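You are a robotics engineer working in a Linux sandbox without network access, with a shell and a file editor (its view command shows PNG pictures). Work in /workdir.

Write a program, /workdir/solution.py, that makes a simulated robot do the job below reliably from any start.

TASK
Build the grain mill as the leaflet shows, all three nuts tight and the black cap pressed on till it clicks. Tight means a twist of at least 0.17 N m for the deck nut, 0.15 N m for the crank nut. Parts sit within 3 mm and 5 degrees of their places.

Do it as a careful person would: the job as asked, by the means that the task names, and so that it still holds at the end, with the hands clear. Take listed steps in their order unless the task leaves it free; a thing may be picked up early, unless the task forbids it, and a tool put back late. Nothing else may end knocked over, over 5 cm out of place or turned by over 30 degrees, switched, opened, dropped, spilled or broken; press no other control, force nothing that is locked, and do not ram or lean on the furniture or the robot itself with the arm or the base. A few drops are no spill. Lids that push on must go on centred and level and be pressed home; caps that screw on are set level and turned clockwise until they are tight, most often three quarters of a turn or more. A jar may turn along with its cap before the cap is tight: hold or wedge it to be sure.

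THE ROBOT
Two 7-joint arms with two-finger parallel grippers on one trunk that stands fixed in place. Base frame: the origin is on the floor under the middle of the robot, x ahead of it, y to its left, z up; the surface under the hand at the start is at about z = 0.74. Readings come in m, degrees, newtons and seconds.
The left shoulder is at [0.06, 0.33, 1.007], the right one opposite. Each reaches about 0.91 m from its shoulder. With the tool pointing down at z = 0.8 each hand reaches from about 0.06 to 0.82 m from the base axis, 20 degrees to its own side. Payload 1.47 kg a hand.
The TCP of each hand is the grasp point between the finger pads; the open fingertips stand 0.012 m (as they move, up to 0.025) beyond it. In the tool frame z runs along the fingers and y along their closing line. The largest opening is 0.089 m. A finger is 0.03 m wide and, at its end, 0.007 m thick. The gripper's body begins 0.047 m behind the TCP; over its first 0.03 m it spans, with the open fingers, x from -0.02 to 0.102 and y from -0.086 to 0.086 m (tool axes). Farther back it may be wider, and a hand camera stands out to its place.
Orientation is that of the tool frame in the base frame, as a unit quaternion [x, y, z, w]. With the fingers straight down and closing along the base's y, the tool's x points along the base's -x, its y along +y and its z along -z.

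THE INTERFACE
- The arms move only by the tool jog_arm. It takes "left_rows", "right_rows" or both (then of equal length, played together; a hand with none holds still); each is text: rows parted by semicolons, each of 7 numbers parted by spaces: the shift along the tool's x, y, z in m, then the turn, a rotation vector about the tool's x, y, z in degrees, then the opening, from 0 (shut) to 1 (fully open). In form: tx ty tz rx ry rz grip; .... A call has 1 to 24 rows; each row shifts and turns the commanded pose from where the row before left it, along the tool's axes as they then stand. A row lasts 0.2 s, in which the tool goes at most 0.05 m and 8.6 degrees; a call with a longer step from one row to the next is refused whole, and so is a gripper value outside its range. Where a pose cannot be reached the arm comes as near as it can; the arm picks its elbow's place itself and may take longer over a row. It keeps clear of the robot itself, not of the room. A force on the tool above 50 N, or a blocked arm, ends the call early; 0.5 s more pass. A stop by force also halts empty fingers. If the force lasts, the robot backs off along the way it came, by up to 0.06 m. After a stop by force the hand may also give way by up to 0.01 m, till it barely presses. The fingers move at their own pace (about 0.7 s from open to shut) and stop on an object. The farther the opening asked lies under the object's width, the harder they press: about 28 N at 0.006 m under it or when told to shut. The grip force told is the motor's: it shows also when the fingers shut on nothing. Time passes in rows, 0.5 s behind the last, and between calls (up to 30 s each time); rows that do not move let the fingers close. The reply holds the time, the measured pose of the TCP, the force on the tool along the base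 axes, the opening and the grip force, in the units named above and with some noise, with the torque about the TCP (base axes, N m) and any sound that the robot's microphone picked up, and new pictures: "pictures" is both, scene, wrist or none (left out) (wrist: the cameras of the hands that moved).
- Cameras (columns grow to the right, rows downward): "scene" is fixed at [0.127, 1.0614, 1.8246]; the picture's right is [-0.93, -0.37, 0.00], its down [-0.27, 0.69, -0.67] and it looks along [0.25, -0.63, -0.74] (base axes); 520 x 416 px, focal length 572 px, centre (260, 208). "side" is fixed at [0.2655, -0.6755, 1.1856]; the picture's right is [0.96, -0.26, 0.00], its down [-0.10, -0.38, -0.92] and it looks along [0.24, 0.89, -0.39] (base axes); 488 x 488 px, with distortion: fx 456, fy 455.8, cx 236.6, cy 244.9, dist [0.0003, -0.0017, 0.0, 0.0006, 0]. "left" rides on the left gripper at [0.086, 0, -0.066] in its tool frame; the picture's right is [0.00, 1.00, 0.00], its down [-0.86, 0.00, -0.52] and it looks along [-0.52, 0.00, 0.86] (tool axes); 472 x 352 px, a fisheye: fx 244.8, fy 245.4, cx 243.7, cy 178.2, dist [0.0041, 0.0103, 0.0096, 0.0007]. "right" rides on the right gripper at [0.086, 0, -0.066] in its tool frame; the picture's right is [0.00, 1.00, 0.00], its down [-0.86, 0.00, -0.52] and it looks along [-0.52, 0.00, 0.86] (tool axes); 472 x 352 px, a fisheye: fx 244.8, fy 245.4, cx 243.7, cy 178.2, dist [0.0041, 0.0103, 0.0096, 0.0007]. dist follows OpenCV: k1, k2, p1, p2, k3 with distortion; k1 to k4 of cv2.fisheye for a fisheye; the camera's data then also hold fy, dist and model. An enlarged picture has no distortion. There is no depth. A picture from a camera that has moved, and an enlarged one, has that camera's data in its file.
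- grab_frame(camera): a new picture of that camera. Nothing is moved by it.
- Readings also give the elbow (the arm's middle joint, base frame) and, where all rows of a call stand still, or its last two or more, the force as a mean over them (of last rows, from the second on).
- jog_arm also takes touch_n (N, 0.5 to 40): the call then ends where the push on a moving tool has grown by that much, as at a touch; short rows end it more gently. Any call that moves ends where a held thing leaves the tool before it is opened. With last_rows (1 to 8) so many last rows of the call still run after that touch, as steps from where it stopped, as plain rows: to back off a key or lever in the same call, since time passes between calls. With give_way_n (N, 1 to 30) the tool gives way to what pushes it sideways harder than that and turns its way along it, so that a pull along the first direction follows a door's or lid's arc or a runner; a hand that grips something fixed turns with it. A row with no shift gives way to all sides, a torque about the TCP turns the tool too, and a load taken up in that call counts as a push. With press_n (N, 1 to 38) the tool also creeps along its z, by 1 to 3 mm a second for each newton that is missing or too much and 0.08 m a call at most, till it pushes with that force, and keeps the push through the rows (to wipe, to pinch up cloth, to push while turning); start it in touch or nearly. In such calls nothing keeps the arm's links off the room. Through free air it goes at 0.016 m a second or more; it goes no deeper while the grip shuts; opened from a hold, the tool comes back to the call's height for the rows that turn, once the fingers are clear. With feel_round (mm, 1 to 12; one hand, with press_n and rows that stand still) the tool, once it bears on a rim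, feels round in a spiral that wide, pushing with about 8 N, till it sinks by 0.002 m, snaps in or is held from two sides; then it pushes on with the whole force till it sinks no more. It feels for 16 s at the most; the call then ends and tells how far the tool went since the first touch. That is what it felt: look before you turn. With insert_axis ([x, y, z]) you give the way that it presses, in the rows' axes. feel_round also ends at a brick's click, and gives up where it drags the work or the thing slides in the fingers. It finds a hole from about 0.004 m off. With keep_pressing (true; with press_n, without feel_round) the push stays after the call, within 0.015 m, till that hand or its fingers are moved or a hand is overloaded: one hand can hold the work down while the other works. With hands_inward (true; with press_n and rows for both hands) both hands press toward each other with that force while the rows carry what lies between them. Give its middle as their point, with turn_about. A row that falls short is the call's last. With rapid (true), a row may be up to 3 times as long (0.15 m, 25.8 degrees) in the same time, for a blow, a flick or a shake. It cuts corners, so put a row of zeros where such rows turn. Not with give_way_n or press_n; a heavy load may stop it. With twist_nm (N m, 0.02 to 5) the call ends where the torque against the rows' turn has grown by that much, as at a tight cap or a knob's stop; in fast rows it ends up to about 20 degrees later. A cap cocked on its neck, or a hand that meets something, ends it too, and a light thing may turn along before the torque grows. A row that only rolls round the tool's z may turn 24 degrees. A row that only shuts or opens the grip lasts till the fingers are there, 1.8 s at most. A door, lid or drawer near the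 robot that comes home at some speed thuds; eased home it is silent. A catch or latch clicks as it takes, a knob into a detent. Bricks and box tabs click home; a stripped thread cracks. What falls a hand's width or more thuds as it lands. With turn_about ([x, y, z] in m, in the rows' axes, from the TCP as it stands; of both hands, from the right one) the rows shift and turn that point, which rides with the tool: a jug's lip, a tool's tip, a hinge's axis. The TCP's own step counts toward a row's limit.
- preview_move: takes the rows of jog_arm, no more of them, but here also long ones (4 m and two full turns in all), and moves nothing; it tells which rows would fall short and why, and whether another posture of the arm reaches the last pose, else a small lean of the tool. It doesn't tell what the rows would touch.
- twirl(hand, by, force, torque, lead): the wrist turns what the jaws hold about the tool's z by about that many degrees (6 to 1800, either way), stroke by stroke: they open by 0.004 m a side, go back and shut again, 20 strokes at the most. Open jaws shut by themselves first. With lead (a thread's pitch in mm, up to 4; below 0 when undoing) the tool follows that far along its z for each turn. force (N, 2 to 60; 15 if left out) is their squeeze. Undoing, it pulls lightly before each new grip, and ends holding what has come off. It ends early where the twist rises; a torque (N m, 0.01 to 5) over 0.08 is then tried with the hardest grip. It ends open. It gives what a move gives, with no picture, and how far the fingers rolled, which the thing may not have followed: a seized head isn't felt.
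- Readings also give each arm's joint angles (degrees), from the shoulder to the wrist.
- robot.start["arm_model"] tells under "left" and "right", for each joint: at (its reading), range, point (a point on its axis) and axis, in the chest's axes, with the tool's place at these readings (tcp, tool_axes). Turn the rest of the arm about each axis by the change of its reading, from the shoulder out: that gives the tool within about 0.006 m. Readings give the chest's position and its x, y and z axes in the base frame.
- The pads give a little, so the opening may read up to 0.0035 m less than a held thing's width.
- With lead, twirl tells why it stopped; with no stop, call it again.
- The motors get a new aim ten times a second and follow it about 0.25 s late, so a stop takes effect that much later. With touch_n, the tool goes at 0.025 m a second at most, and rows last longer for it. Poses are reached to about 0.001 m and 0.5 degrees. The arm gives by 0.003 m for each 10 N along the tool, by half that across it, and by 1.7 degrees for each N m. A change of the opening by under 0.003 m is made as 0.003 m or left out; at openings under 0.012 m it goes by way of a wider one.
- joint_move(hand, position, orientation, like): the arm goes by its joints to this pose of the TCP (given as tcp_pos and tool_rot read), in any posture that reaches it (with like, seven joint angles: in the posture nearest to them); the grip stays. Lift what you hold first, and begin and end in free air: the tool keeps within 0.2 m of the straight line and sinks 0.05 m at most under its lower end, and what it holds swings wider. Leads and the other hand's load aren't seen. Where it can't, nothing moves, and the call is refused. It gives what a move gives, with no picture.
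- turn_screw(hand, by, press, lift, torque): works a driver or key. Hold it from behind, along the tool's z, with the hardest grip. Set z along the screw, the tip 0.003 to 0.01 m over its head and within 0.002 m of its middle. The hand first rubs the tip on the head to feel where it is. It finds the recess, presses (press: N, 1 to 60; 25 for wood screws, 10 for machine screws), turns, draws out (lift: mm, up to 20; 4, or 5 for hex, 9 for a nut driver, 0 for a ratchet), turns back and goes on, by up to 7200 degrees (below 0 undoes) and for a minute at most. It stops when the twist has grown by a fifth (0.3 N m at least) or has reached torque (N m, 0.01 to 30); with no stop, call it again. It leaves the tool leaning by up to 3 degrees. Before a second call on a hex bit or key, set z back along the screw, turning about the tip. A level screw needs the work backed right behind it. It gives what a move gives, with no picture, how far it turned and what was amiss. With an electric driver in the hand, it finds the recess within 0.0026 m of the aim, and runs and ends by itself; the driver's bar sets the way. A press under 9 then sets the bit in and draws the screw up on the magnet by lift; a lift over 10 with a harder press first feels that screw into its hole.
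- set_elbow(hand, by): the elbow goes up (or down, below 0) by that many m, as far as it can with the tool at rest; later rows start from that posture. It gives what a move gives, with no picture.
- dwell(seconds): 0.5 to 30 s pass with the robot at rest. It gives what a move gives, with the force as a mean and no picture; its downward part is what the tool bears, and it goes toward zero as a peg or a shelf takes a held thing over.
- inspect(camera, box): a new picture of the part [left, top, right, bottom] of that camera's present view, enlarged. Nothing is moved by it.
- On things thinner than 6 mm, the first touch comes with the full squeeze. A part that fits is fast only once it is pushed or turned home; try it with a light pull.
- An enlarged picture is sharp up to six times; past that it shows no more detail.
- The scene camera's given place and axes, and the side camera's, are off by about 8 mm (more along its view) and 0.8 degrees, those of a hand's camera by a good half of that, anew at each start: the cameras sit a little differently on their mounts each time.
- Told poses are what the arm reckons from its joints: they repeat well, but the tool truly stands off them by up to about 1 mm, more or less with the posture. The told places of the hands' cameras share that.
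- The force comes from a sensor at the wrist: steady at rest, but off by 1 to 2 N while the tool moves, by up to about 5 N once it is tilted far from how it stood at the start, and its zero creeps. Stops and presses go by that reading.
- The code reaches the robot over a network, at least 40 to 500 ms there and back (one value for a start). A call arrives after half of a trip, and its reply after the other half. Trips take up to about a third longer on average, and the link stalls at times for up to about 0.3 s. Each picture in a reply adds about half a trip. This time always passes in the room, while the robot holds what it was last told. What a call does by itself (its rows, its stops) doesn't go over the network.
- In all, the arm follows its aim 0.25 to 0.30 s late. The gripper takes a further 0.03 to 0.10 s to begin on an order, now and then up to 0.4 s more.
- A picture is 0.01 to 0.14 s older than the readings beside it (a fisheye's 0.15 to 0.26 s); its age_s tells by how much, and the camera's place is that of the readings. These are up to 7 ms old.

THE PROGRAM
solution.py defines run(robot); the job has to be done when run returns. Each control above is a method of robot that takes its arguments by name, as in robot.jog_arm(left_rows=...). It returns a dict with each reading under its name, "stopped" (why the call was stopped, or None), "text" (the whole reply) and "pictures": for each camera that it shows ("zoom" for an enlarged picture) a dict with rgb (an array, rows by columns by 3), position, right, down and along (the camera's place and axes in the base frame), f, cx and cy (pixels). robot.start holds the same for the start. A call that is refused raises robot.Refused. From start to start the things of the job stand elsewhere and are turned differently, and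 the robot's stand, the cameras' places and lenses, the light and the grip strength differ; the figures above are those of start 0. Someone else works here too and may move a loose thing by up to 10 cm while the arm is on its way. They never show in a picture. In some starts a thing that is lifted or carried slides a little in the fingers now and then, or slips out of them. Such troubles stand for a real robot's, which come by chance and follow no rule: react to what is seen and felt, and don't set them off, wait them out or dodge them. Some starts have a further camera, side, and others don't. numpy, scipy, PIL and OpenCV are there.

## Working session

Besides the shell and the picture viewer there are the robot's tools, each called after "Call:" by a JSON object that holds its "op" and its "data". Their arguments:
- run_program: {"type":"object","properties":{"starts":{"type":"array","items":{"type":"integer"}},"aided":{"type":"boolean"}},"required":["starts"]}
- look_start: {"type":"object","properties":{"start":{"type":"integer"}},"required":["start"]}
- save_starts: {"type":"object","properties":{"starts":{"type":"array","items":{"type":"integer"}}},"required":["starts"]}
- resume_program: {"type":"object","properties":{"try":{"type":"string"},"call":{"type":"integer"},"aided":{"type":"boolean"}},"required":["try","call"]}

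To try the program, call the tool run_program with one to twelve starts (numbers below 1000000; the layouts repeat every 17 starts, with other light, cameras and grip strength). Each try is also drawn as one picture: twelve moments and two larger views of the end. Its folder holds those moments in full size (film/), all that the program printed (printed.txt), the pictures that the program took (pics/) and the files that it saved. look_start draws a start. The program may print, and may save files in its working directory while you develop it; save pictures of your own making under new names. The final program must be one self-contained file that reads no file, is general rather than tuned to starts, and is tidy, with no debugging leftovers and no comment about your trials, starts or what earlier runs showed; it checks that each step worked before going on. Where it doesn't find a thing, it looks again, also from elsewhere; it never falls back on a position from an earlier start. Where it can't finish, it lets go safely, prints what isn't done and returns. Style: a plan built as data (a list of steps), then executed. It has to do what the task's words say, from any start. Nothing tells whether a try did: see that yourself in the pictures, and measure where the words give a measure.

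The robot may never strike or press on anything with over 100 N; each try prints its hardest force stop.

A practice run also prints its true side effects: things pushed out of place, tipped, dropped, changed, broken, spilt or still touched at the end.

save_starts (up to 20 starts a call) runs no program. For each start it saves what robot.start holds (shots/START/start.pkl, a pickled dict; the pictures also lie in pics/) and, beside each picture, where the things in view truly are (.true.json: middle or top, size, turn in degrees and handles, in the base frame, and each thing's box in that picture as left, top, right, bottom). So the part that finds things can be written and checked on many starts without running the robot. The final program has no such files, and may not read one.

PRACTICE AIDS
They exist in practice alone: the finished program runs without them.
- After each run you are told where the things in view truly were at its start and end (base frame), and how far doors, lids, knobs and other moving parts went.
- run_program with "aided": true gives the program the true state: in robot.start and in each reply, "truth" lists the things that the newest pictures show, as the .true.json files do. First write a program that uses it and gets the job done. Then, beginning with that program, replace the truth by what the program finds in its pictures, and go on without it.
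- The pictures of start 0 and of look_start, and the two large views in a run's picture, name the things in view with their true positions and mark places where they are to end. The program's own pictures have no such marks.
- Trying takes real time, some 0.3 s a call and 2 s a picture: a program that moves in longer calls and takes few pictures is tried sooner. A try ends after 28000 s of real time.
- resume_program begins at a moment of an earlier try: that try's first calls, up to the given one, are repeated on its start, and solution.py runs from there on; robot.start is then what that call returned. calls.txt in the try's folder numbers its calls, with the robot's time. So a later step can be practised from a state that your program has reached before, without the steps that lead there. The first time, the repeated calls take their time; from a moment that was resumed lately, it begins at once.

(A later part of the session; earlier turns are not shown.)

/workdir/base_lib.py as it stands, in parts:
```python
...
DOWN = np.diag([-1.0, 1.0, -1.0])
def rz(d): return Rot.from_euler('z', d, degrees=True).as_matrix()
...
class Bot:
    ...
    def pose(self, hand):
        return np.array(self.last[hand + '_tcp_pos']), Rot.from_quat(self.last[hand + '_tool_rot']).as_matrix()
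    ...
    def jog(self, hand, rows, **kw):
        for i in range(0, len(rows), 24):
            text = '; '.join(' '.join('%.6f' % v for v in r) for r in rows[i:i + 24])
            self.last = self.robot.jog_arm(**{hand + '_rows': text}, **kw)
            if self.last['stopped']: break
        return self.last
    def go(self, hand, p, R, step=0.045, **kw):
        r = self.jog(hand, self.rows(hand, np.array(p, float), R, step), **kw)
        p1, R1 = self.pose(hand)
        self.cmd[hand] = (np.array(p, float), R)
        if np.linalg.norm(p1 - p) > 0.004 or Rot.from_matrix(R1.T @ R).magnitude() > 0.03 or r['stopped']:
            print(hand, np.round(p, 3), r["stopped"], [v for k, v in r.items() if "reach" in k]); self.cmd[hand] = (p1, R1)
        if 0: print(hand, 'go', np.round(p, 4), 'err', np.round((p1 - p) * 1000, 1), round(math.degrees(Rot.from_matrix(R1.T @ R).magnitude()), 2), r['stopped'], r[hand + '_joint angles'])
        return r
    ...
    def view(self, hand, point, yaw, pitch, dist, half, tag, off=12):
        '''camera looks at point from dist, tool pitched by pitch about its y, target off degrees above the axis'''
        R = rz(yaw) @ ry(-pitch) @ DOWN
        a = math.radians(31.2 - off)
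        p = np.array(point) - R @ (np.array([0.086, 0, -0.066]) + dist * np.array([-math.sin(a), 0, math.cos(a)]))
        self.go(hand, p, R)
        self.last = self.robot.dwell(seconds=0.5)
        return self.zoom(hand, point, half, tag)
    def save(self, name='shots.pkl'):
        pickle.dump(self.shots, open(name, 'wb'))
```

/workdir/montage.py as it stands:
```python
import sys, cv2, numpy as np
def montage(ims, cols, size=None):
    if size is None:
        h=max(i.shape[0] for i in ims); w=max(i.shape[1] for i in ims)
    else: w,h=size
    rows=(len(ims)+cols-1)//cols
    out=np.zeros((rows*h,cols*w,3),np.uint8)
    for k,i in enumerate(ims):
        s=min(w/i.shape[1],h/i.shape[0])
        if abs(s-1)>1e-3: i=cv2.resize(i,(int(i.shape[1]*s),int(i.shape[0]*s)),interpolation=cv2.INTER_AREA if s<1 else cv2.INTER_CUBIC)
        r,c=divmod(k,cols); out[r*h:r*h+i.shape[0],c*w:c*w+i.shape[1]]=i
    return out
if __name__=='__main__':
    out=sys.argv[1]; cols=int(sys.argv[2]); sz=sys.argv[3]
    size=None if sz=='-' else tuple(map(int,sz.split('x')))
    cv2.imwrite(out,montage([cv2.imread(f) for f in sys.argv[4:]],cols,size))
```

View /workdir/v/m2.png

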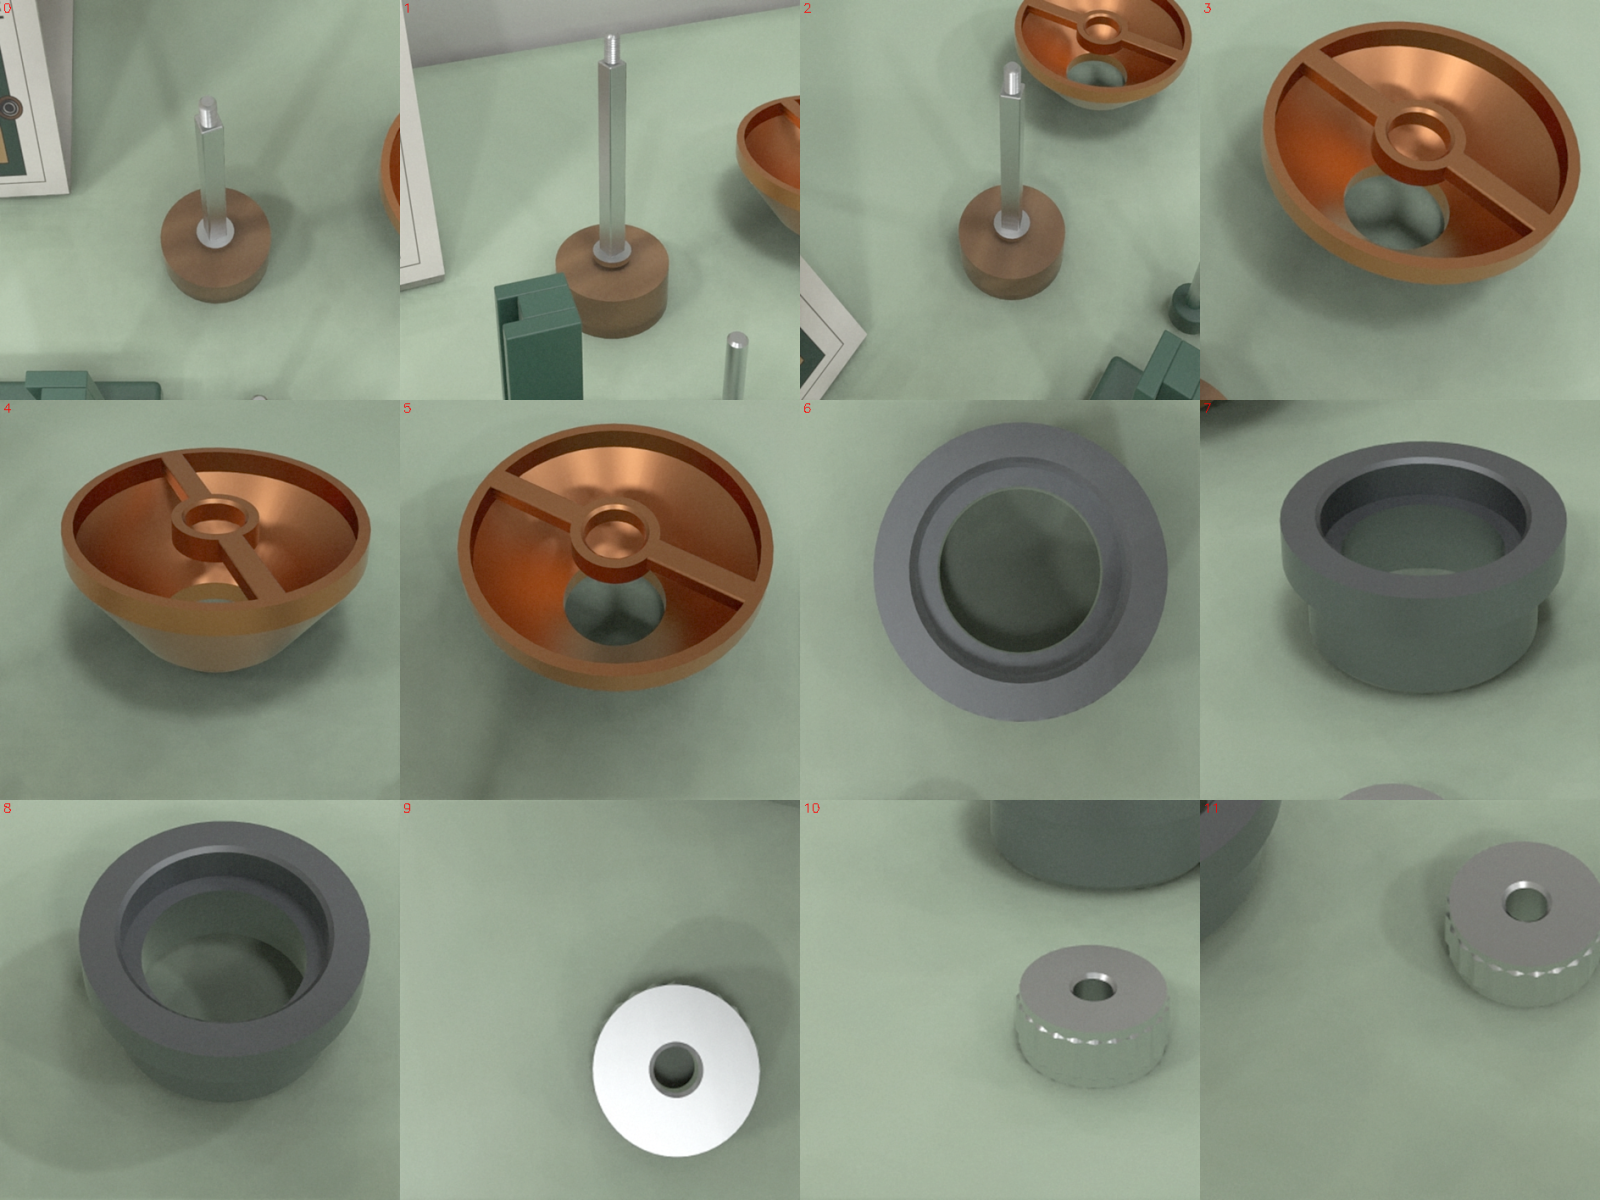

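View /workdir/v/m3.png

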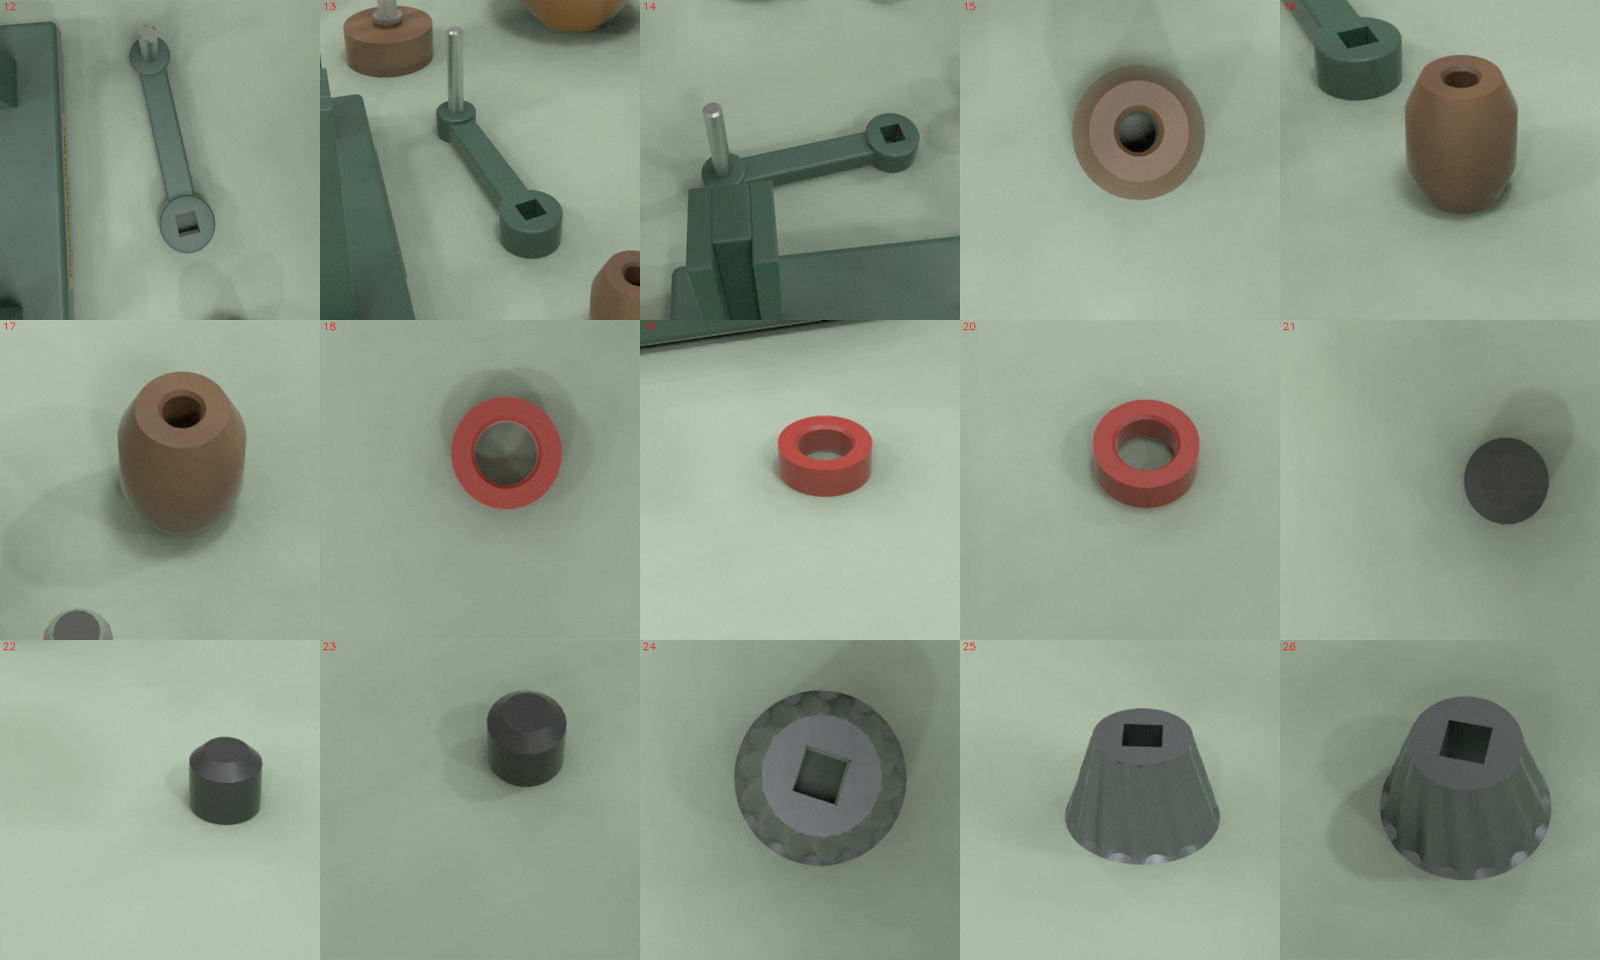

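View /workdir/v/m.png

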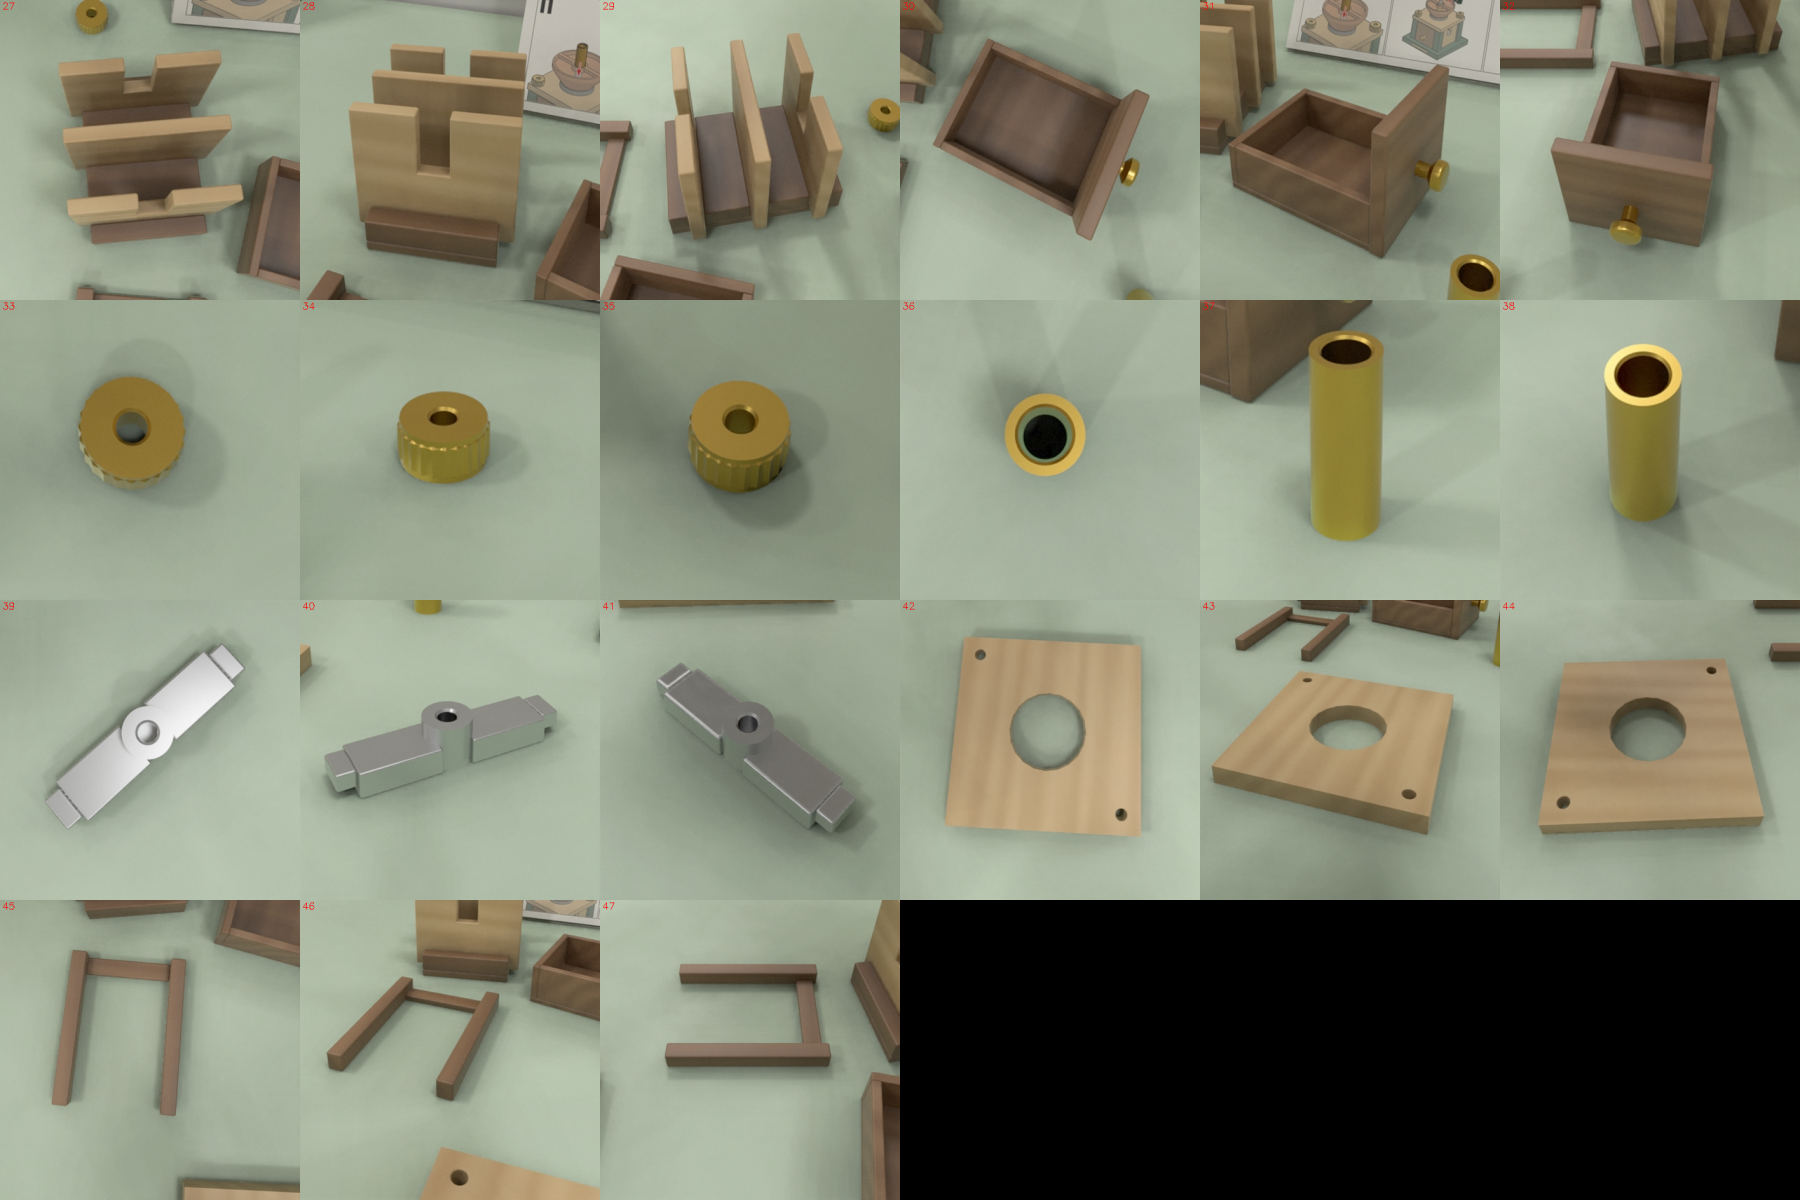

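```bash
cd /workdir && cat > exp1.py <<'EOF'
def run(robot):
    b = Bot(robot)
    b.go('left', [0.35, 0.5, 1.14], DOWN)
    c = robot.start['pictures']['side']
    P = c['position'] + 0.55 * c['along'] + 0.0 * c['down']
    def shot(tag, box):
        b.last = robot.dwell(seconds=0.7)
        r = robot.inspect(camera='side', box=box)
        p, R = b.pose('right')
        pic = dict(r['pictures']['zoom']); pic.update(tag=tag, hand='right', tcp=p, R=R, box=box, width=b.last['right_gripper_width'])
        b.shots.append(pic); print(tag, b.last['right_gripper_width'], b.last['right_joint angles'])
    z = c['down'] / np.linalg.norm(c['down'])
    x = c['right'] - z * (z @ c['right']); x /= np.linalg.norm(x)
    R0 = np.stack([-x, np.cross(z, -x), z], 1)
    for k in range(3):
        R = R0 @ rz(90 * k)
        for g in ((1.0, 0.1) if k != 1 else (1.0, 0.5, 0.22, 0.0)):
            b.grip['right'] = g
            b.go('right', P, R)
            b.jog('right', [[0] * 6 + [g]] * 4)
            shot('g', [160, 120, 314, 274])
            if k == 1:
                r = robot.inspect(camera='right', box=[120, 112, 360, 352]); p, R_ = b.pose('right')
                pic = dict(r['pictures']['zoom']); pic.update(tag='w', hand='right', tcp=p, R=R_, width=b.last['right_gripper_width']); b.shots.append(pic)
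        shot('G', [87, -20 + 20, 387, 300])
    b.save()
EOF
cat base_lib.py exp1.py > solution.py
```

```text
(no output)
```

Call:
{"op": "run_program", "data": {"starts": [0]}}

```text
start 0: the program ran to its end; ended at 43 s after 43 calls; force stops 0; side effects: none; picture: runs/006_start0/film.png
truly, at the start (base frame, m): mill base middle [0.616, 0.151, 0.798], turned -87.0 degrees; notched side panel middle [0.671, 0.506, 0.783], turned -103.0 degrees; plain back panel middle [0.706, 0.497, 0.783], turned -103.0 degrees; notched side panel middle [0.741, 0.489, 0.783], turned -103.0 degrees; meal drawer middle [0.607, 0.352, 0.776], turned -90.0 degrees; spindle bridge middle [0.431, 0.245, 0.75], turned 53.0 degrees; square spindle middle [0.666, 0.027, 0.806], turned -73.0 degrees; gap ring middle [0.563, -0.106, 0.743], turned 7.0 degrees; cone burr middle [0.431, -0.184, 0.75], turned 45.0 degrees; bearing sleeve middle [0.658, -0.203, 0.765], turned -119.0 degrees; mill deck middle [0.482, 0.528, 0.754], turned 148.0 degrees; ring burr middle [0.575, 0.008, 0.753], turned 25.0 degrees; copper hopper middle [0.702, -0.088, 0.762], turned -90.0 degrees; mill crank middle [0.558, -0.166, 0.766], turned 24.0 degrees; crank grip middle [0.462, -0.007, 0.755], turned -6.0 degrees; deck nut middle [0.506, 0.171, 0.746], turned -40.0 degrees
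truly, at the end (base frame, m): mill base middle [0.616, 0.151, 0.798], turned -87.0 degrees; notched side panel middle [0.671, 0.506, 0.783], turned -103.0 degrees; plain back panel middle [0.706, 0.497, 0.783], turned -103.0 degrees; notched side panel middle [0.741, 0.489, 0.783], turned -103.0 degrees; meal drawer middle [0.607, 0.352, 0.776], turned -90.0 degrees; spindle bridge middle [0.431, 0.245, 0.75], turned 53.0 degrees; square spindle middle [0.666, 0.027, 0.806], turned -73.0 degrees; gap ring middle [0.563, -0.106, 0.743], turned 7.0 degrees; cone burr middle [0.431, -0.184, 0.75], turned 45.0 degrees; bearing sleeve middle [0.658, -0.203, 0.765], turned -119.0 degrees; mill deck middle [0.482, 0.528, 0.754], turned 148.0 degrees; ring burr middle [0.575, 0.008, 0.753], turned 25.0 degrees; copper hopper middle [0.702, -0.088, 0.762], turned -90.0 degrees; mill crank middle [0.558, -0.166, 0.766], turned 24.0 degrees; crank grip middle [0.462, -0.007, 0.755], turned -6.0 degrees; deck nut middle [0.506, 0.171, 0.746], turned -40.0 degrees
g 0.0887 [43.9, -6.4, -11.0, 122.7, -16.4, 81.5, -126.6]
g 0.0092 [43.9, -6.4, -11.0, 122.7, -16.4, 81.5, -126.6]
G 0.0092 [43.9, -6.4, -11.0, 122.7, -16.4, 81.5, -126.6]
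g 0.0887 [38.6, -6.1, -5.7, 122.6, -16.1, 81.6, -36.9]
g 0.0439 [38.6, -6.1, -5.7, 122.6, -16.1, 81.6, -36.9]
g 0.019 [38.6, -6.1, -5.7, 122.6, -16.1, 81.6, -36.9]
g 0.0 [38.6, -6.1, -5.7, 122.6, -16.1, 81.6, -36.9]
G 0.0 [38.6, -6.1, -5.7, 122.6, -16.1, 81.6, -36.9]
g 0.0887 [33.3, -6.2, -0.7, 122.8, -15.5, 81.3, 52.7]
g 0.0085 [33.3, -6.2, -0.7, 122.8, -15.5, 81.3, 52.7]
G 0.0085 [33.3, -6.2, -0.7, 122.8, -15.5, 81.3, 52.7]
```

```bash
cd /workdir && python3 - <<'EOF'
import pickle,cv2,numpy as np
from montage import montage
S=pickle.load(open('runs/006_start0/shots.pkl','rb'))
ims=[]
for i,s in enumerate(S):
    if i in (0,1,2,3,5,7,11,4,8): pass
    else: continue
    im=np.ascontiguousarray(s['rgb'][:,:,::-1]); im=np.clip(255*(im/255.)**0.55,0,255).astype(np.uint8)
    if s['tag']!='w':
        Rc=np.stack([s['right'],s['down'],s['along']],1)
        def pr(q):
            v=Rc.T@(s['tcp']+s['R']@np.array(q)/1000-s['position']); return (int(round(s['cx']+s['f']*v[0]/v[2])),int(round(s['cy']+s['f']*v[1]/v[2])))
        ax=0 if abs(s['R'][:,0]@s['right'])>0.7 else 1
        st=20 if s['tag']=='g' else 40
        for a in range(-120,121,st):
            for z in range(-280,41,st):
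                q=[0,0,z]; q[ax]=a
                cv2.circle(im,pr(q),3 if a==0 and z==0 else 1,(0,0,255),-1)
    cv2.putText(im,f"{i} w{s['width']}",(3,14),0,0.5,(0,0,255),1); ims.append(im)
cv2.imwrite('v/m.png',montage(ims,3,(488,488)))
EOF
```

```text
(no output)
```

View /workdir/v/m.png

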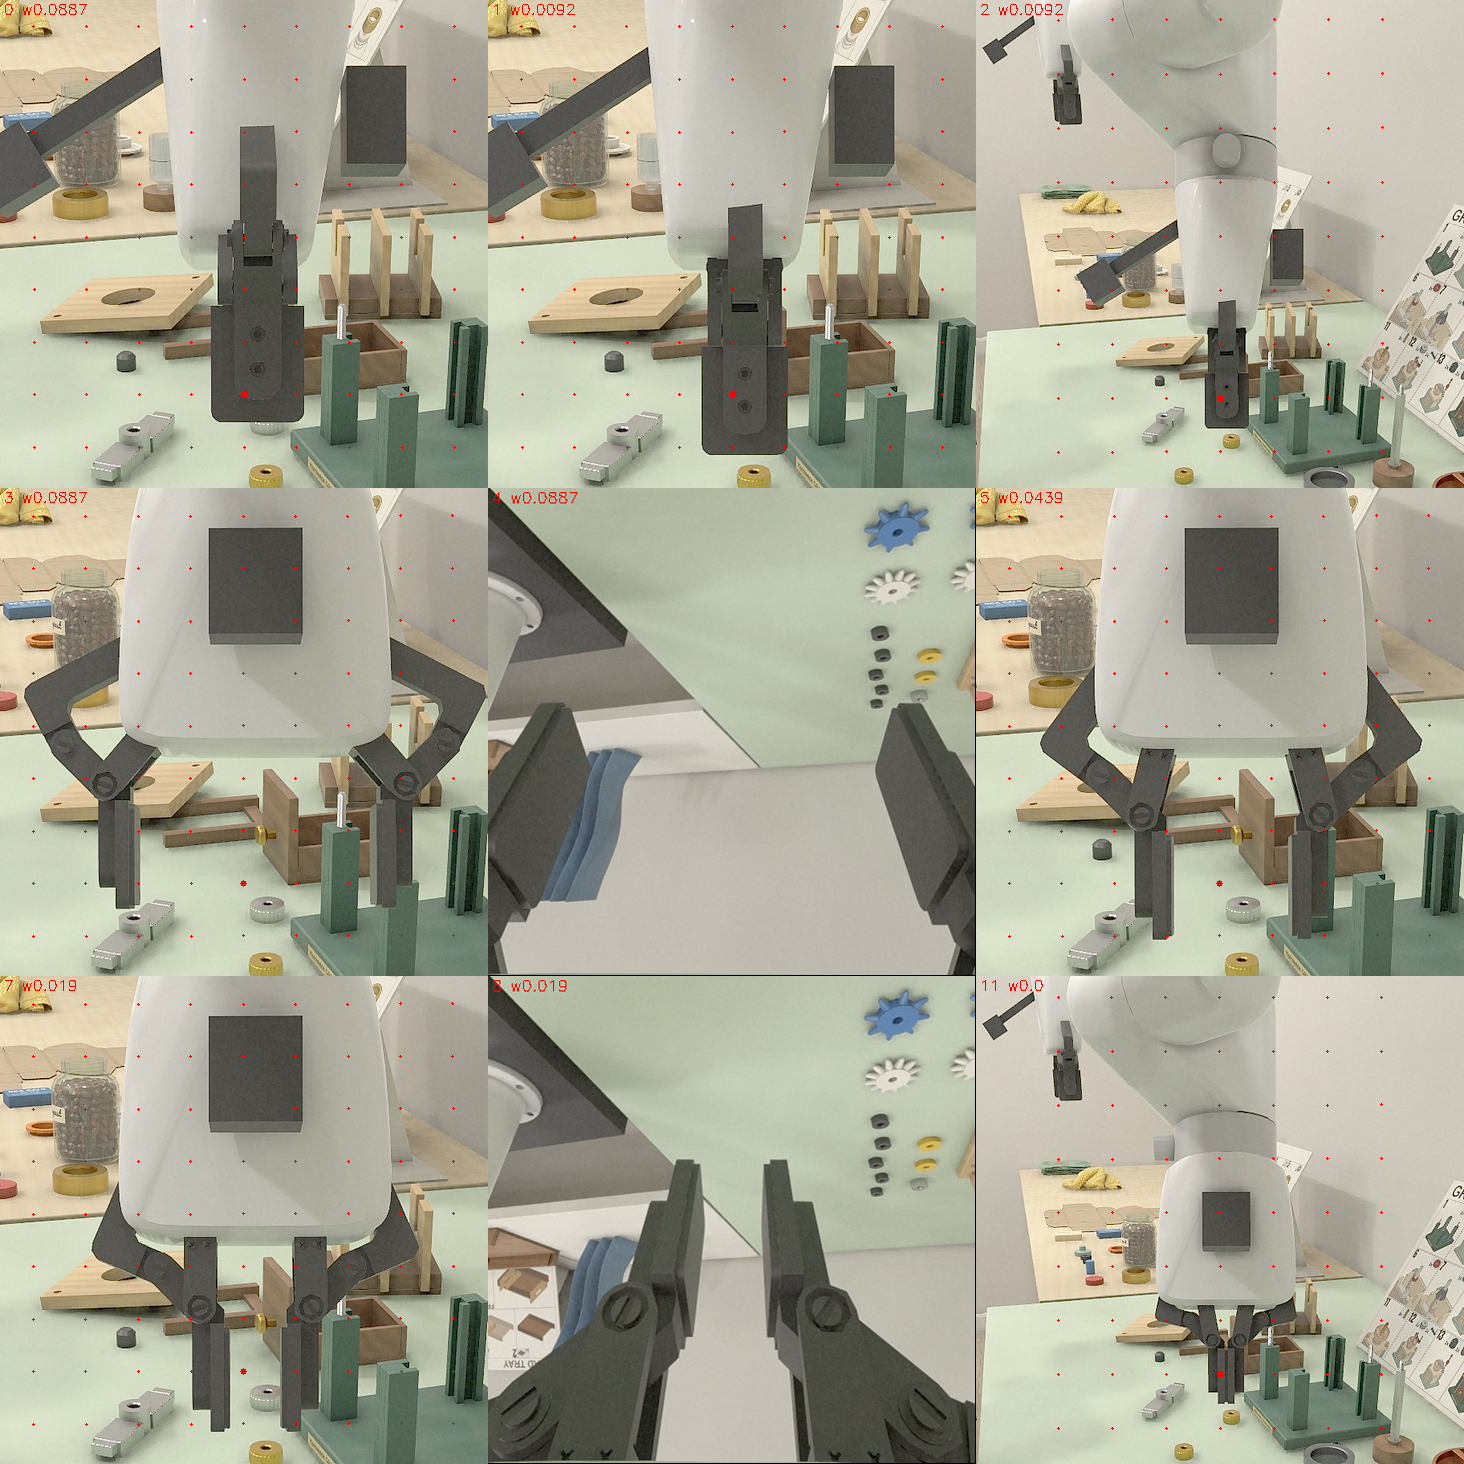

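```bash
cd /workdir
mkdir -p src && cat > src/a_geometry.py <<'EOF'
import itertools
import math
from dataclasses import dataclass, field

import cv2
import numpy as np
from scipy.spatial.transform import Rotation

# ----------------------------------------------------------------------------
# Poses (4 x 4 matrices) and solid shapes
# ----------------------------------------------------------------------------

UP = np.array([0.0, 0.0, 1.0])


def frame(position=(0, 0, 0), turn=(0, 0, 0)):
    """The pose with this position and this rotation vector (degrees)."""
    pose = np.eye(4)
    pose[:3, :3] = cv2.Rodrigues(np.radians(np.asarray(turn, float)))[0]
    pose[:3, 3] = position
    return pose


def shift(x=0.0, y=0.0, z=0.0):
    return frame((x, y, z))


def spin(x=0.0, y=0.0, z=0.0):
    return frame(turn=(x, y, z))


def moved(pose, by):
    """The pose shifted along the base axes."""
    return frame(by) @ pose


def inverse(pose):
    out = np.eye(4)
    out[:3, :3] = pose[:3, :3].T
    out[:3, 3] = -pose[:3, :3].T @ pose[:3, 3]
    return out


def apply(pose, points):
    return np.asarray(points, float) @ pose[:3, :3].T + pose[:3, 3]


def rotation_vector(pose):
    return Rotation.from_matrix(pose[:3, :3]).as_rotvec(degrees=True)


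def heading(pose):
    return math.degrees(math.atan2(pose[1, 0], pose[0, 0]))


def tilt(pose):
    return math.degrees(math.acos(np.clip(pose[2, 2], -1, 1)))


def wrap(angle, period=360.0):
    return (angle + period / 2) % period - period / 2


def norm(vectors):
    return np.sqrt(np.sum(np.square(vectors), axis=-1))


def unit(vectors):
    return vectors / np.maximum(norm(vectors), 1e-9)[..., None]


def samples(count):
    """Evenly spread fractions between 0 and 1."""
    count = max(int(count), 1)
    return (np.arange(count) + 0.5) / count


class Box:
    """An axis-parallel box; each side is a range, or a half width about 0."""

    def __init__(self, x, y, z):
        spans = np.array([(-s, s) if np.isscalar(s) else sorted(s) for s in (x, y, z)], float)
        self.low, self.high = spans.T

    def distance(self, points):
        over = np.abs(points - (self.low + self.high) / 2) - (self.high - self.low) / 2
        return np.maximum(np.maximum(over[..., 0], over[..., 1]), over[..., 2])

    def creases(self, pitch):
        for axis in range(3):
            along = np.eye(3)[axis]
            length = self.high[axis] - self.low[axis]
            for corner in itertools.product(*zip(self.low, self.high)):
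                if corner[axis] == self.low[axis]:
                    points = corner + np.outer(samples(length / pitch + 0.137) * length, along)
                    yield points, np.tile(along, (len(points), 1))

    def outlines(self, eye, pitch):
        return ()


class Cone:
    """A cylinder or cut cone along z, from radius r0 at z0 to radius r1 at z1."""

    def __init__(self, z0, z1, r0, r1=None, x=0.0, y=0.0):
        self.z0, self.z1, self.r0, self.r1 = z0, z1, r0, r0 if r1 is None else r1
        self.x, self.y = x, y
        self.slope = (self.r1 - r0) / (z1 - z0)
        wide = max(r0, self.r1)
        self.low, self.high = np.array([x - wide, y - wide, z0]), np.array([x + wide, y + wide, z1])

    def radius(self, z):
        return self.r0 + self.slope * (z - self.z0)

    def distance(self, points):
        z = points[..., 2]
        out = np.hypot(points[..., 0] - self.x, points[..., 1] - self.y) - self.radius(z)
        return np.maximum(out / math.hypot(1, self.slope), np.maximum(self.z0 - z, z - self.z1))

    def creases(self, pitch):
        for z, r in ((self.z0, self.r0), (self.z1, self.r1)):
            angle = 2 * np.pi * samples(max(32, 2 * np.pi * r / pitch))
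            cos, sin, zero = np.cos(angle), np.sin(angle), np.zeros(len(angle))
            yield np.stack([self.x + r * cos, self.y + r * sin, z + zero], 1), np.stack([-sin, cos, zero], 1)

    def outlines(self, eye, pitch):
        """The two lines along which the mantle turns away from the eye."""
        away = math.hypot(eye[0] - self.x, eye[1] - self.y)
        if abs(self.radius(eye[2])) >= away:
            return
        z = self.z0 + (self.z1 - self.z0) * samples((self.z1 - self.z0) / pitch + 0.137)
        for side in (-1, 1):
            angle = math.atan2(eye[1] - self.y, eye[0] - self.x) + side * math.acos(self.radius(eye[2]) / away)
            cos, sin = math.cos(angle), math.sin(angle)
            points = np.stack([self.x + self.radius(z) * cos, self.y + self.radius(z) * sin, z], 1)
            yield points, np.tile(unit(np.array([self.slope * cos, self.slope * sin, 1])), (len(z), 1))


def lathe(*profile, x=0.0, y=0.0):
    """The cones of a turned profile, given as (z, radius) from the bottom up."""
    return [Cone(z0, z1, r0, r1, x, y) for (z0, r0), (z1, r1) in zip(profile, profile[1:]) if z1 > z0]


def bore(z0, z1, radius, chamfer, x=0.0, y=0.0):
    """A through hole with a chamfer at both mouths."""
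    return [Cone(z0 - 1, z1 + 1, radius, radius, x, y),
            Cone(z0 - 1, z0 + chamfer + 1, radius + chamfer + 1, radius - 1, x, y),
            Cone(z1 - chamfer - 1, z1 + 1, radius - 1, radius + chamfer + 1, x, y),
            *lathe((z0, radius + chamfer), (z0 + chamfer, radius), (z1 - chamfer, radius), (z1, radius + chamfer), x=x, y=y)]


class Shape:
    """Solids, less hollows, plus inserts that stand in the hollows."""

    def __init__(self, solids, hollows=(), inserts=(), pitch=1.5):
        self.solids, self.hollows, self.inserts, self.pitch = list(solids), list(hollows), list(inserts), pitch
        self.low = np.min([s.low for s in self.solids + self.inserts], 0)
        self.high = np.max([s.high for s in self.solids + self.inserts], 0)
        self.middle = (self.low + self.high) / 2
        self.radius = float(norm(self.high - self.middle))
        self.corners = np.array(list(itertools.product(*zip(self.low, self.high))))
        self.crease_points, self.crease_tangents = self._real_creases()

    def distance(self, points, reach=10.0):
        """Roughly the signed distance to the surface; right up to reach."""
        out = np.full(points.shape[:-1], float(reach))
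        near = np.all((points > self.low - reach) & (points < self.high + reach), -1)
        if near.any():
            close = points[near]
            value = np.min([s.distance(close) for s in self.solids], 0)
            for hollow in self.hollows:
                value = np.maximum(value, -hollow.distance(close))
            for insert in self.inserts:
                value = np.minimum(value, insert.distance(close))
            out[near] = np.minimum(value, reach)
        return out

    def _real_creases(self):
        """The pieces' edges, without those that are buried or lie in a flat face."""
        lines = [line for s in self.solids + self.hollows + self.inserts for line in s.creases(self.pitch)]
        points, tangents = (np.concatenate(part) for part in zip(*lines))
        first = np.unique(np.round(points * 4), axis=0, return_index=True)[1]
        points, tangents = points[first], tangents[first]
        across = unit(np.cross(tangents, [0.31, 0.53, 0.79]))
        angle = 2 * np.pi * samples(24)[:, None, None]
        ring = points + 0.25 * (np.cos(angle) * across + np.sin(angle) * np.cross(tangents, across))
        filled = np.sum(self.distance(ring) < 1e-6, 0)
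        keep = (filled > 1) & (filled < 23) & (np.abs(filled - 12) > 1)
        return points[keep], tangents[keep]

    def edges(self, eye):
        """Points and tangents of all creases, and of the outlines as seen from the eye."""
        lines = [(self.crease_points, self.crease_tangents)]
        for solid in self.solids + self.inserts:
            for points, tangents in solid.outlines(eye, self.pitch):
                on_surface = np.abs(self.distance(points)) < 0.1
                lines.append((points[on_surface], tangents[on_surface]))
        return tuple(np.concatenate(part) for part in zip(*lines))
EOF
cat > src/c_vision.py <<'EOF'


# ----------------------------------------------------------------------------
# Pictures, and fitting a shape's edges to them
# ----------------------------------------------------------------------------

RAY_STEPS = np.concatenate([np.arange(0.6, 6, 0.9), np.arange(6, 40, 2.0), np.arange(40, 150, 3.5)])


class View:
    """An enlarged picture of a hand camera."""

    def __init__(self, picture, mount_error, tool=None, opening=None):
        self.told = np.eye(4)
        axes = np.stack([picture['right'], picture['down'], picture['along']], 1)
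        self.told[:3, :3] = Rotation.from_matrix(axes).as_matrix()
        self.told[:3, 3] = np.asarray(picture['position']) * 1000
        self.pose = self.told @ mount_error
        self.tool, self.opening = tool, opening
        self.focal = float(picture['f'])
        self.centre = np.array([picture['cx'], picture['cy']], float) - 0.5
        self.rgb = picture['rgb']
        self.size = np.array(self.rgb.shape[1::-1])
        tones = cv2.GaussianBlur(np.sqrt(self.rgb.astype(np.float32) + 6), (0, 0), 1.0)
        self.slopes = [cv2.Sobel(tones, cv2.CV_32F, *order, scale=1 / 8) for order in ((1, 0), (0, 1))]
        self.noise = max(float(np.percentile(norm(self.slopes[0][::3, ::3]), 35)), 0.006)

    def pixels(self, in_camera):
        return in_camera[..., :2] / np.maximum(in_camera[..., 2:], 1.0) * self.focal + self.centre

    def project(self, points):
        return self.pixels(apply(inverse(self.pose), points))

    def shows(self, pixels, border=2):
        return np.all((pixels > border) & (pixels < self.size - 1 - border), -1)

    def on_level(self, pixels, z):
        """Where the rays through these pixels meet the level z."""
        flat = (np.asarray(pixels, float) - self.centre) / self.focal
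        rays = np.concatenate([flat, np.ones(flat.shape[:-1] + (1,))], -1) @ self.pose[:3, :3].T
        return self.pose[:3, 3] + rays * ((z - self.pose[2, 3]) / np.minimum(rays[..., 2:], -1e-3))

    def strength(self, pixels, normals):
        """How sharply the picture changes along the normals, in units of its noise; pixels are n x m x 2."""
        x, y = np.ascontiguousarray(np.moveaxis(pixels, -1, 0), np.float32)
        gx, gy = (cv2.remap(slope, x, y, cv2.INTER_LINEAR) for slope in self.slopes)
        nx, ny = normals[:, 0, None, None], normals[:, 1, None, None]
        return np.maximum(norm(gx * nx + gy * ny) - 0.5 * norm(gx * ny - gy * nx), 0) / self.noise

    def edges_across(self, pixels, normals, reach):
        """Offsets and weights of the picture's edges along each normal."""
        offsets = np.arange(-math.ceil(reach) - 2, math.ceil(reach) + 3, dtype=float)
        power = self.strength(pixels[:, None] + offsets[None, :, None] * normals[:, None], normals)
        before, here, after = power[:, :-2], power[:, 1:-1], power[:, 2:]
        peak = (here >= before) & (here > after) & (here > 2.5)
        where = offsets[1:-1] + np.where(peak, 0.5 * (after - before) / np.maximum(2 * here - before - after, 1e-6), 0)
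        rival = cv2.dilate(here, np.ones((1, 9), np.uint8))
        return where, peak * here ** 2 / (here ** 2 + 0.5 * rival ** 2 + 40) * 1.5


def hidden(points, eye, bodies):
    """Which points cannot be seen from the eye for the bodies, given as (shape, pose)."""
    rays = unit(eye - points)
    out = np.zeros(len(points), bool)
    for shape, pose in bodies:
        local = inverse(pose)
        start, along = apply(local, points), rays @ local[:3, :3].T
        with np.errstate(divide='ignore', invalid='ignore'):
            sides = np.stack([(shape.low - start) / along, (shape.high - start) / along])
        enter, leave = np.maximum(np.nanmax(sides.min(0), 1), 0), np.nanmin(sides.max(0), 1)
        test = np.flatnonzero((leave > enter + 0.3) & (enter < norm(eye - points) - 25) & ~out)
        if len(test):
            steps = enter[test, None] + RAY_STEPS[RAY_STEPS < (leave - enter)[test].max() + 1]
            probes = start[test, None] + steps[..., None] * along[test, None]
            out[test] = np.any(shape.distance(probes, 0.01) < -0.05, 1)
    return out


def visible_edges(shape, pose, view, bodies=(), most=700):
    """The shape's edge points and tangents (in its own frame) that the view can see."""
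    eye = view.pose[:3, 3]
    points, tangents = shape.edges(apply(inverse(pose), eye))
    keep = np.flatnonzero(view.shows(view.project(apply(pose, points))))
    if len(keep) > 2 * most:
        keep = np.random.default_rng(0).choice(keep, 2 * most, replace=False)
    bodies = [(shape, pose), *bodies]
    if view.tool is not None:
        bodies.append((finger_shape(round(view.opening)), view.tool))
    keep = keep[~hidden(apply(pose, points[keep]), eye, bodies)]
    return points[keep], tangents[keep]


def edge_pixels(view, in_camera, points, tangents):
    """Pixels and unit normals of edge points, for a shape at this pose in the camera's frame."""
    pixels = view.pixels(apply(in_camera, points))
    along = unit(view.pixels(apply(in_camera, points + 0.2 * tangents)) - pixels)
    return pixels, np.stack([-along[:, 1], along[:, 0]], 1)
EOF
cat > fitdims.py <<'EOF'
"""offline: fit dimensions + camera mount error"""
import pickle, sys, json
exec(open('src/a_geometry.py').read()); exec(open('src/c_vision.py').read())
from montage import montage
def load(run, tags=None):
    return [s for s in pickle.load(open(run + '/shots.pkl', 'rb')) if tags is None or s['tag'] in tags]
class Raw(Shape):
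    pass
def raw_edges(pieces, eye, pitch, counts=None):
    so, ho, ins = pieces
    L = [l for s in so + ho + ins for l in s.creases(pitch)] + [l for s in so + ins for l in s.outlines(eye, pitch)]
    return L
def fit(make, dims, free, pose0, shots, err, fit_err=False, sig=(5, 3, 2, 1.5, 1, 1, 1), pitch=1.5, pfree=(0, 1, 5), show=None, pv=0.25, quiet=False):
    dims = dict(dims); pose = np.array(pose0, float); err = np.array(err, float); off = np.zeros((len(shots), 3))
    def P(p): return frame(p[:3], p[3:])
    views = [View(s, P(err)) for s in shots]
    for it, sg in enumerate(sig):
        shape = Shape(*make(**dims), pitch=pitch)
        rowsJ, rowsr, rowsw = [], [], []; ims = []; stats = []
        n = len(free) + len(pfree) + 6 + 3 * len(shots)
        for k, v in enumerate(views):
            cam = lambda e, o: moved(v.told @ P(e), o)
            v.pose = cam(err, off[k])
            pts, tan = visible_edges(shape, P(pose), v, most=3000)
            T = inverse(v.pose) @ P(pose)
            px, nr = edge_pixels(v, T, pts, tan)
            where, w = v.edges_across(px, nr, 3 * sg + 1)
            w = w * np.exp(-0.5 * (where / sg) ** 2); m = w.sum(1); r = (w * where).sum(1) / np.maximum(m, 1e-9); W = m / (m + 0.3)
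            J = np.zeros((len(pts), n))
            def d(T2, p2=pts): return np.sum((v.pixels(apply(T2, p2)) - px) * nr, 1)
            # dims: move every point with the raw line it came from
            eye = apply(inverse(P(pose)), v.pose[:3, 3])
            L0 = np.concatenate([l[0] for l in raw_edges(make(**dims), eye, pitch)])
            from scipy.spatial import cKDTree
            idx = cKDTree(L0).query(pts)[1]
            for j, name in enumerate(free):
                for h in (1e-3, -1e-3):
                    L1 = np.concatenate([l[0] for l in raw_edges(make(**{**dims, name: dims[name] + h}), eye, pitch)])
                    if len(L1) == len(L0): J[:, j] = d(T, pts + (L1 - L0)[idx]) / h; break
            c = len(free)
            for j in pfree:
                q = pose.copy(); q[j] += 1e-2; J[:, c] = d(inverse(v.pose) @ P(q)) / 1e-2; c += 1
            for j in range(6):
                q = err.copy(); q[j] += 1e-2; J[:, c] = d(inverse(cam(q, off[k])) @ P(pose)) / 1e-2 * fit_err; c += 1
            for j in range(3):
                q = off[k].copy(); q[j] += 1e-2; J[:, c + 3 * k + j] = d(inverse(cam(err, q)) @ P(pose)) / 1e-2
            rowsJ.append(J); rowsr.append(r); rowsw.append(W); stats.append((len(pts), round(W.mean(), 2), round(float(np.sqrt((W * r * r).sum() / W.sum())), 2)))
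            if it == len(sig) - 1 and show:
                im = np.ascontiguousarray(v.rgb[:, :, ::-1]); im = np.clip(255 * (im / 255.) ** 0.7, 0, 255).astype(np.uint8)
                im = cv2.resize(im, None, fx=2, fy=2, interpolation=cv2.INTER_CUBIC)
                for p, ww in zip(px, W): cv2.circle(im, tuple(np.round((p + .5) * 2 * 4 - 2).astype(int)), 5, (0, 255, 255) if ww > .4 else (255, 0, 255), -1, cv2.LINE_AA, 2)
                lo = np.maximum((px.min(0) * 2 - 20).astype(int), 0); hi = (px.max(0) * 2 + 20).astype(int)
                ims.append(im[lo[1]:hi[1], lo[0]:hi[0]][::-1, ::-1])
        J = np.concatenate(rowsJ); r = np.concatenate(rowsr); W = np.concatenate(rowsw) / 20
        damp = np.full(n, 0.3); damp[:len(free)] = 1e4 if it < 2 else 1.0
        H = J.T @ (J * W[:, None]) + np.diag(damp); g = J.T @ (W * r)
        sl = slice(n - 3 * len(shots), n); H[sl, sl] += np.eye(3 * len(shots)) / pv ** 2; g[sl] -= off.ravel() / pv ** 2
        x = np.linalg.solve(H, g)
        for j, name in enumerate(free): dims[name] += x[j]
        c = len(free)
        for j in pfree: pose[j] += x[c]; c += 1
        err += x[c:c + 6]; off += x[sl].reshape(-1, 3)
    if not quiet: print({k: round(float(dims[k]), 2) for k in free}, '\n  pose', pose.round(2), 'err', err.round(2) if fit_err else '', 'off', np.abs(off).max(1).round(2), stats)
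    return dims, pose, err, ims
EOF
cat > t1.py <<'EOF'
from fitdims import *
def base(P=75, H=14, top=88, po=56, g0=42.5, g1=51.5, gi=36, gb=44, fi=38, fo=56, S=50, sr=3, st=117, iw=39):
    so = [Box(P, P, (0, H))]; ho = []
    for sx in (-1, 1):
        so.append(Box((sx * fi, sx * po), (-gi, -fo), (H, top)))
        ho.append(Box((sx * g0, sx * g1), (-gi + 1, -gb), (H, top + 1)))
        so += [Box((sx * gb, sx * po), (gb, po), (H, top)), Box((sx * g1, sx * po), (gi, gb), (H, top)), Box((sx * gi, sx * gb), (g1, po), (H, top))]
    ins = [Cone(top, st, sr, sr, s * S, s * S) for s in (-1, 1)]
    return so, ho, ins
import inspect
D = {k: v.default for k, v in inspect.signature(base).parameters.items()}
shots = load('runs/004_start1', ['base'])
d, p, e, ims = fit(base, D, [], [605, -32, 740, 0, 0, -4], shots, np.zeros(6), True, sig=(14, 14, 10, 10, 8, 6, 5, 4, 3, 3), show=1, pitch=2.5)
d, p, e, ims = fit(base, D, ['H', 'top', 'po', 'fo', 'S', 'st'], p, shots, e, True, sig=(4, 4, 3, 3, 3, 3, 2, 2, 2, 1.5, 1.5), show=1, pitch=2.5)
cv2.imwrite('v/m.png', montage([ims[i] for i in (0,2,4,5)], 2, (700, 700)))
EOF
time python3 t1.py
```

```text
{} 
  pose [604.38 -32.91 740.     0.     0.    -2.24] err [-1.31  5.62  4.9   2.39  1.37 -0.96] off [0.28 0.25 0.66 0.34 0.2  0.22] [(1125, np.float64(0.66), 1.8), (1107, np.float64(0.62), 1.75), (1001, np.float64(0.64), 1.7), (921, np.float64(0.67), 1.61), (1135, np.float64(0.62), 2.07), (1148, np.float64(0.67), 1.61)]
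{'H': 12.14, 'top': 91.48, 'po': 56.65, 'fo': 57.68, 'S': 50.05, 'st': 111.98} 
  pose [603.61 -32.23 740.     0.     0.    -2.84] err [ 0.33  1.13  4.03  1.67  0.86 -0.39] off [0.1  0.24 0.33 0.28 0.1  0.13] [(1160, np.float64(0.53), 1.28), (1141, np.float64(0.48), 1.37), (1032, np.float64(0.53), 1.21), (1022, np.float64(0.57), 1.2), (1093, np.float64(0.5), 1.32), (1122, np.float64(0.54), 1.3)]
real	0m5.601s
user	0m7.203s
sys	0m0.595s
```

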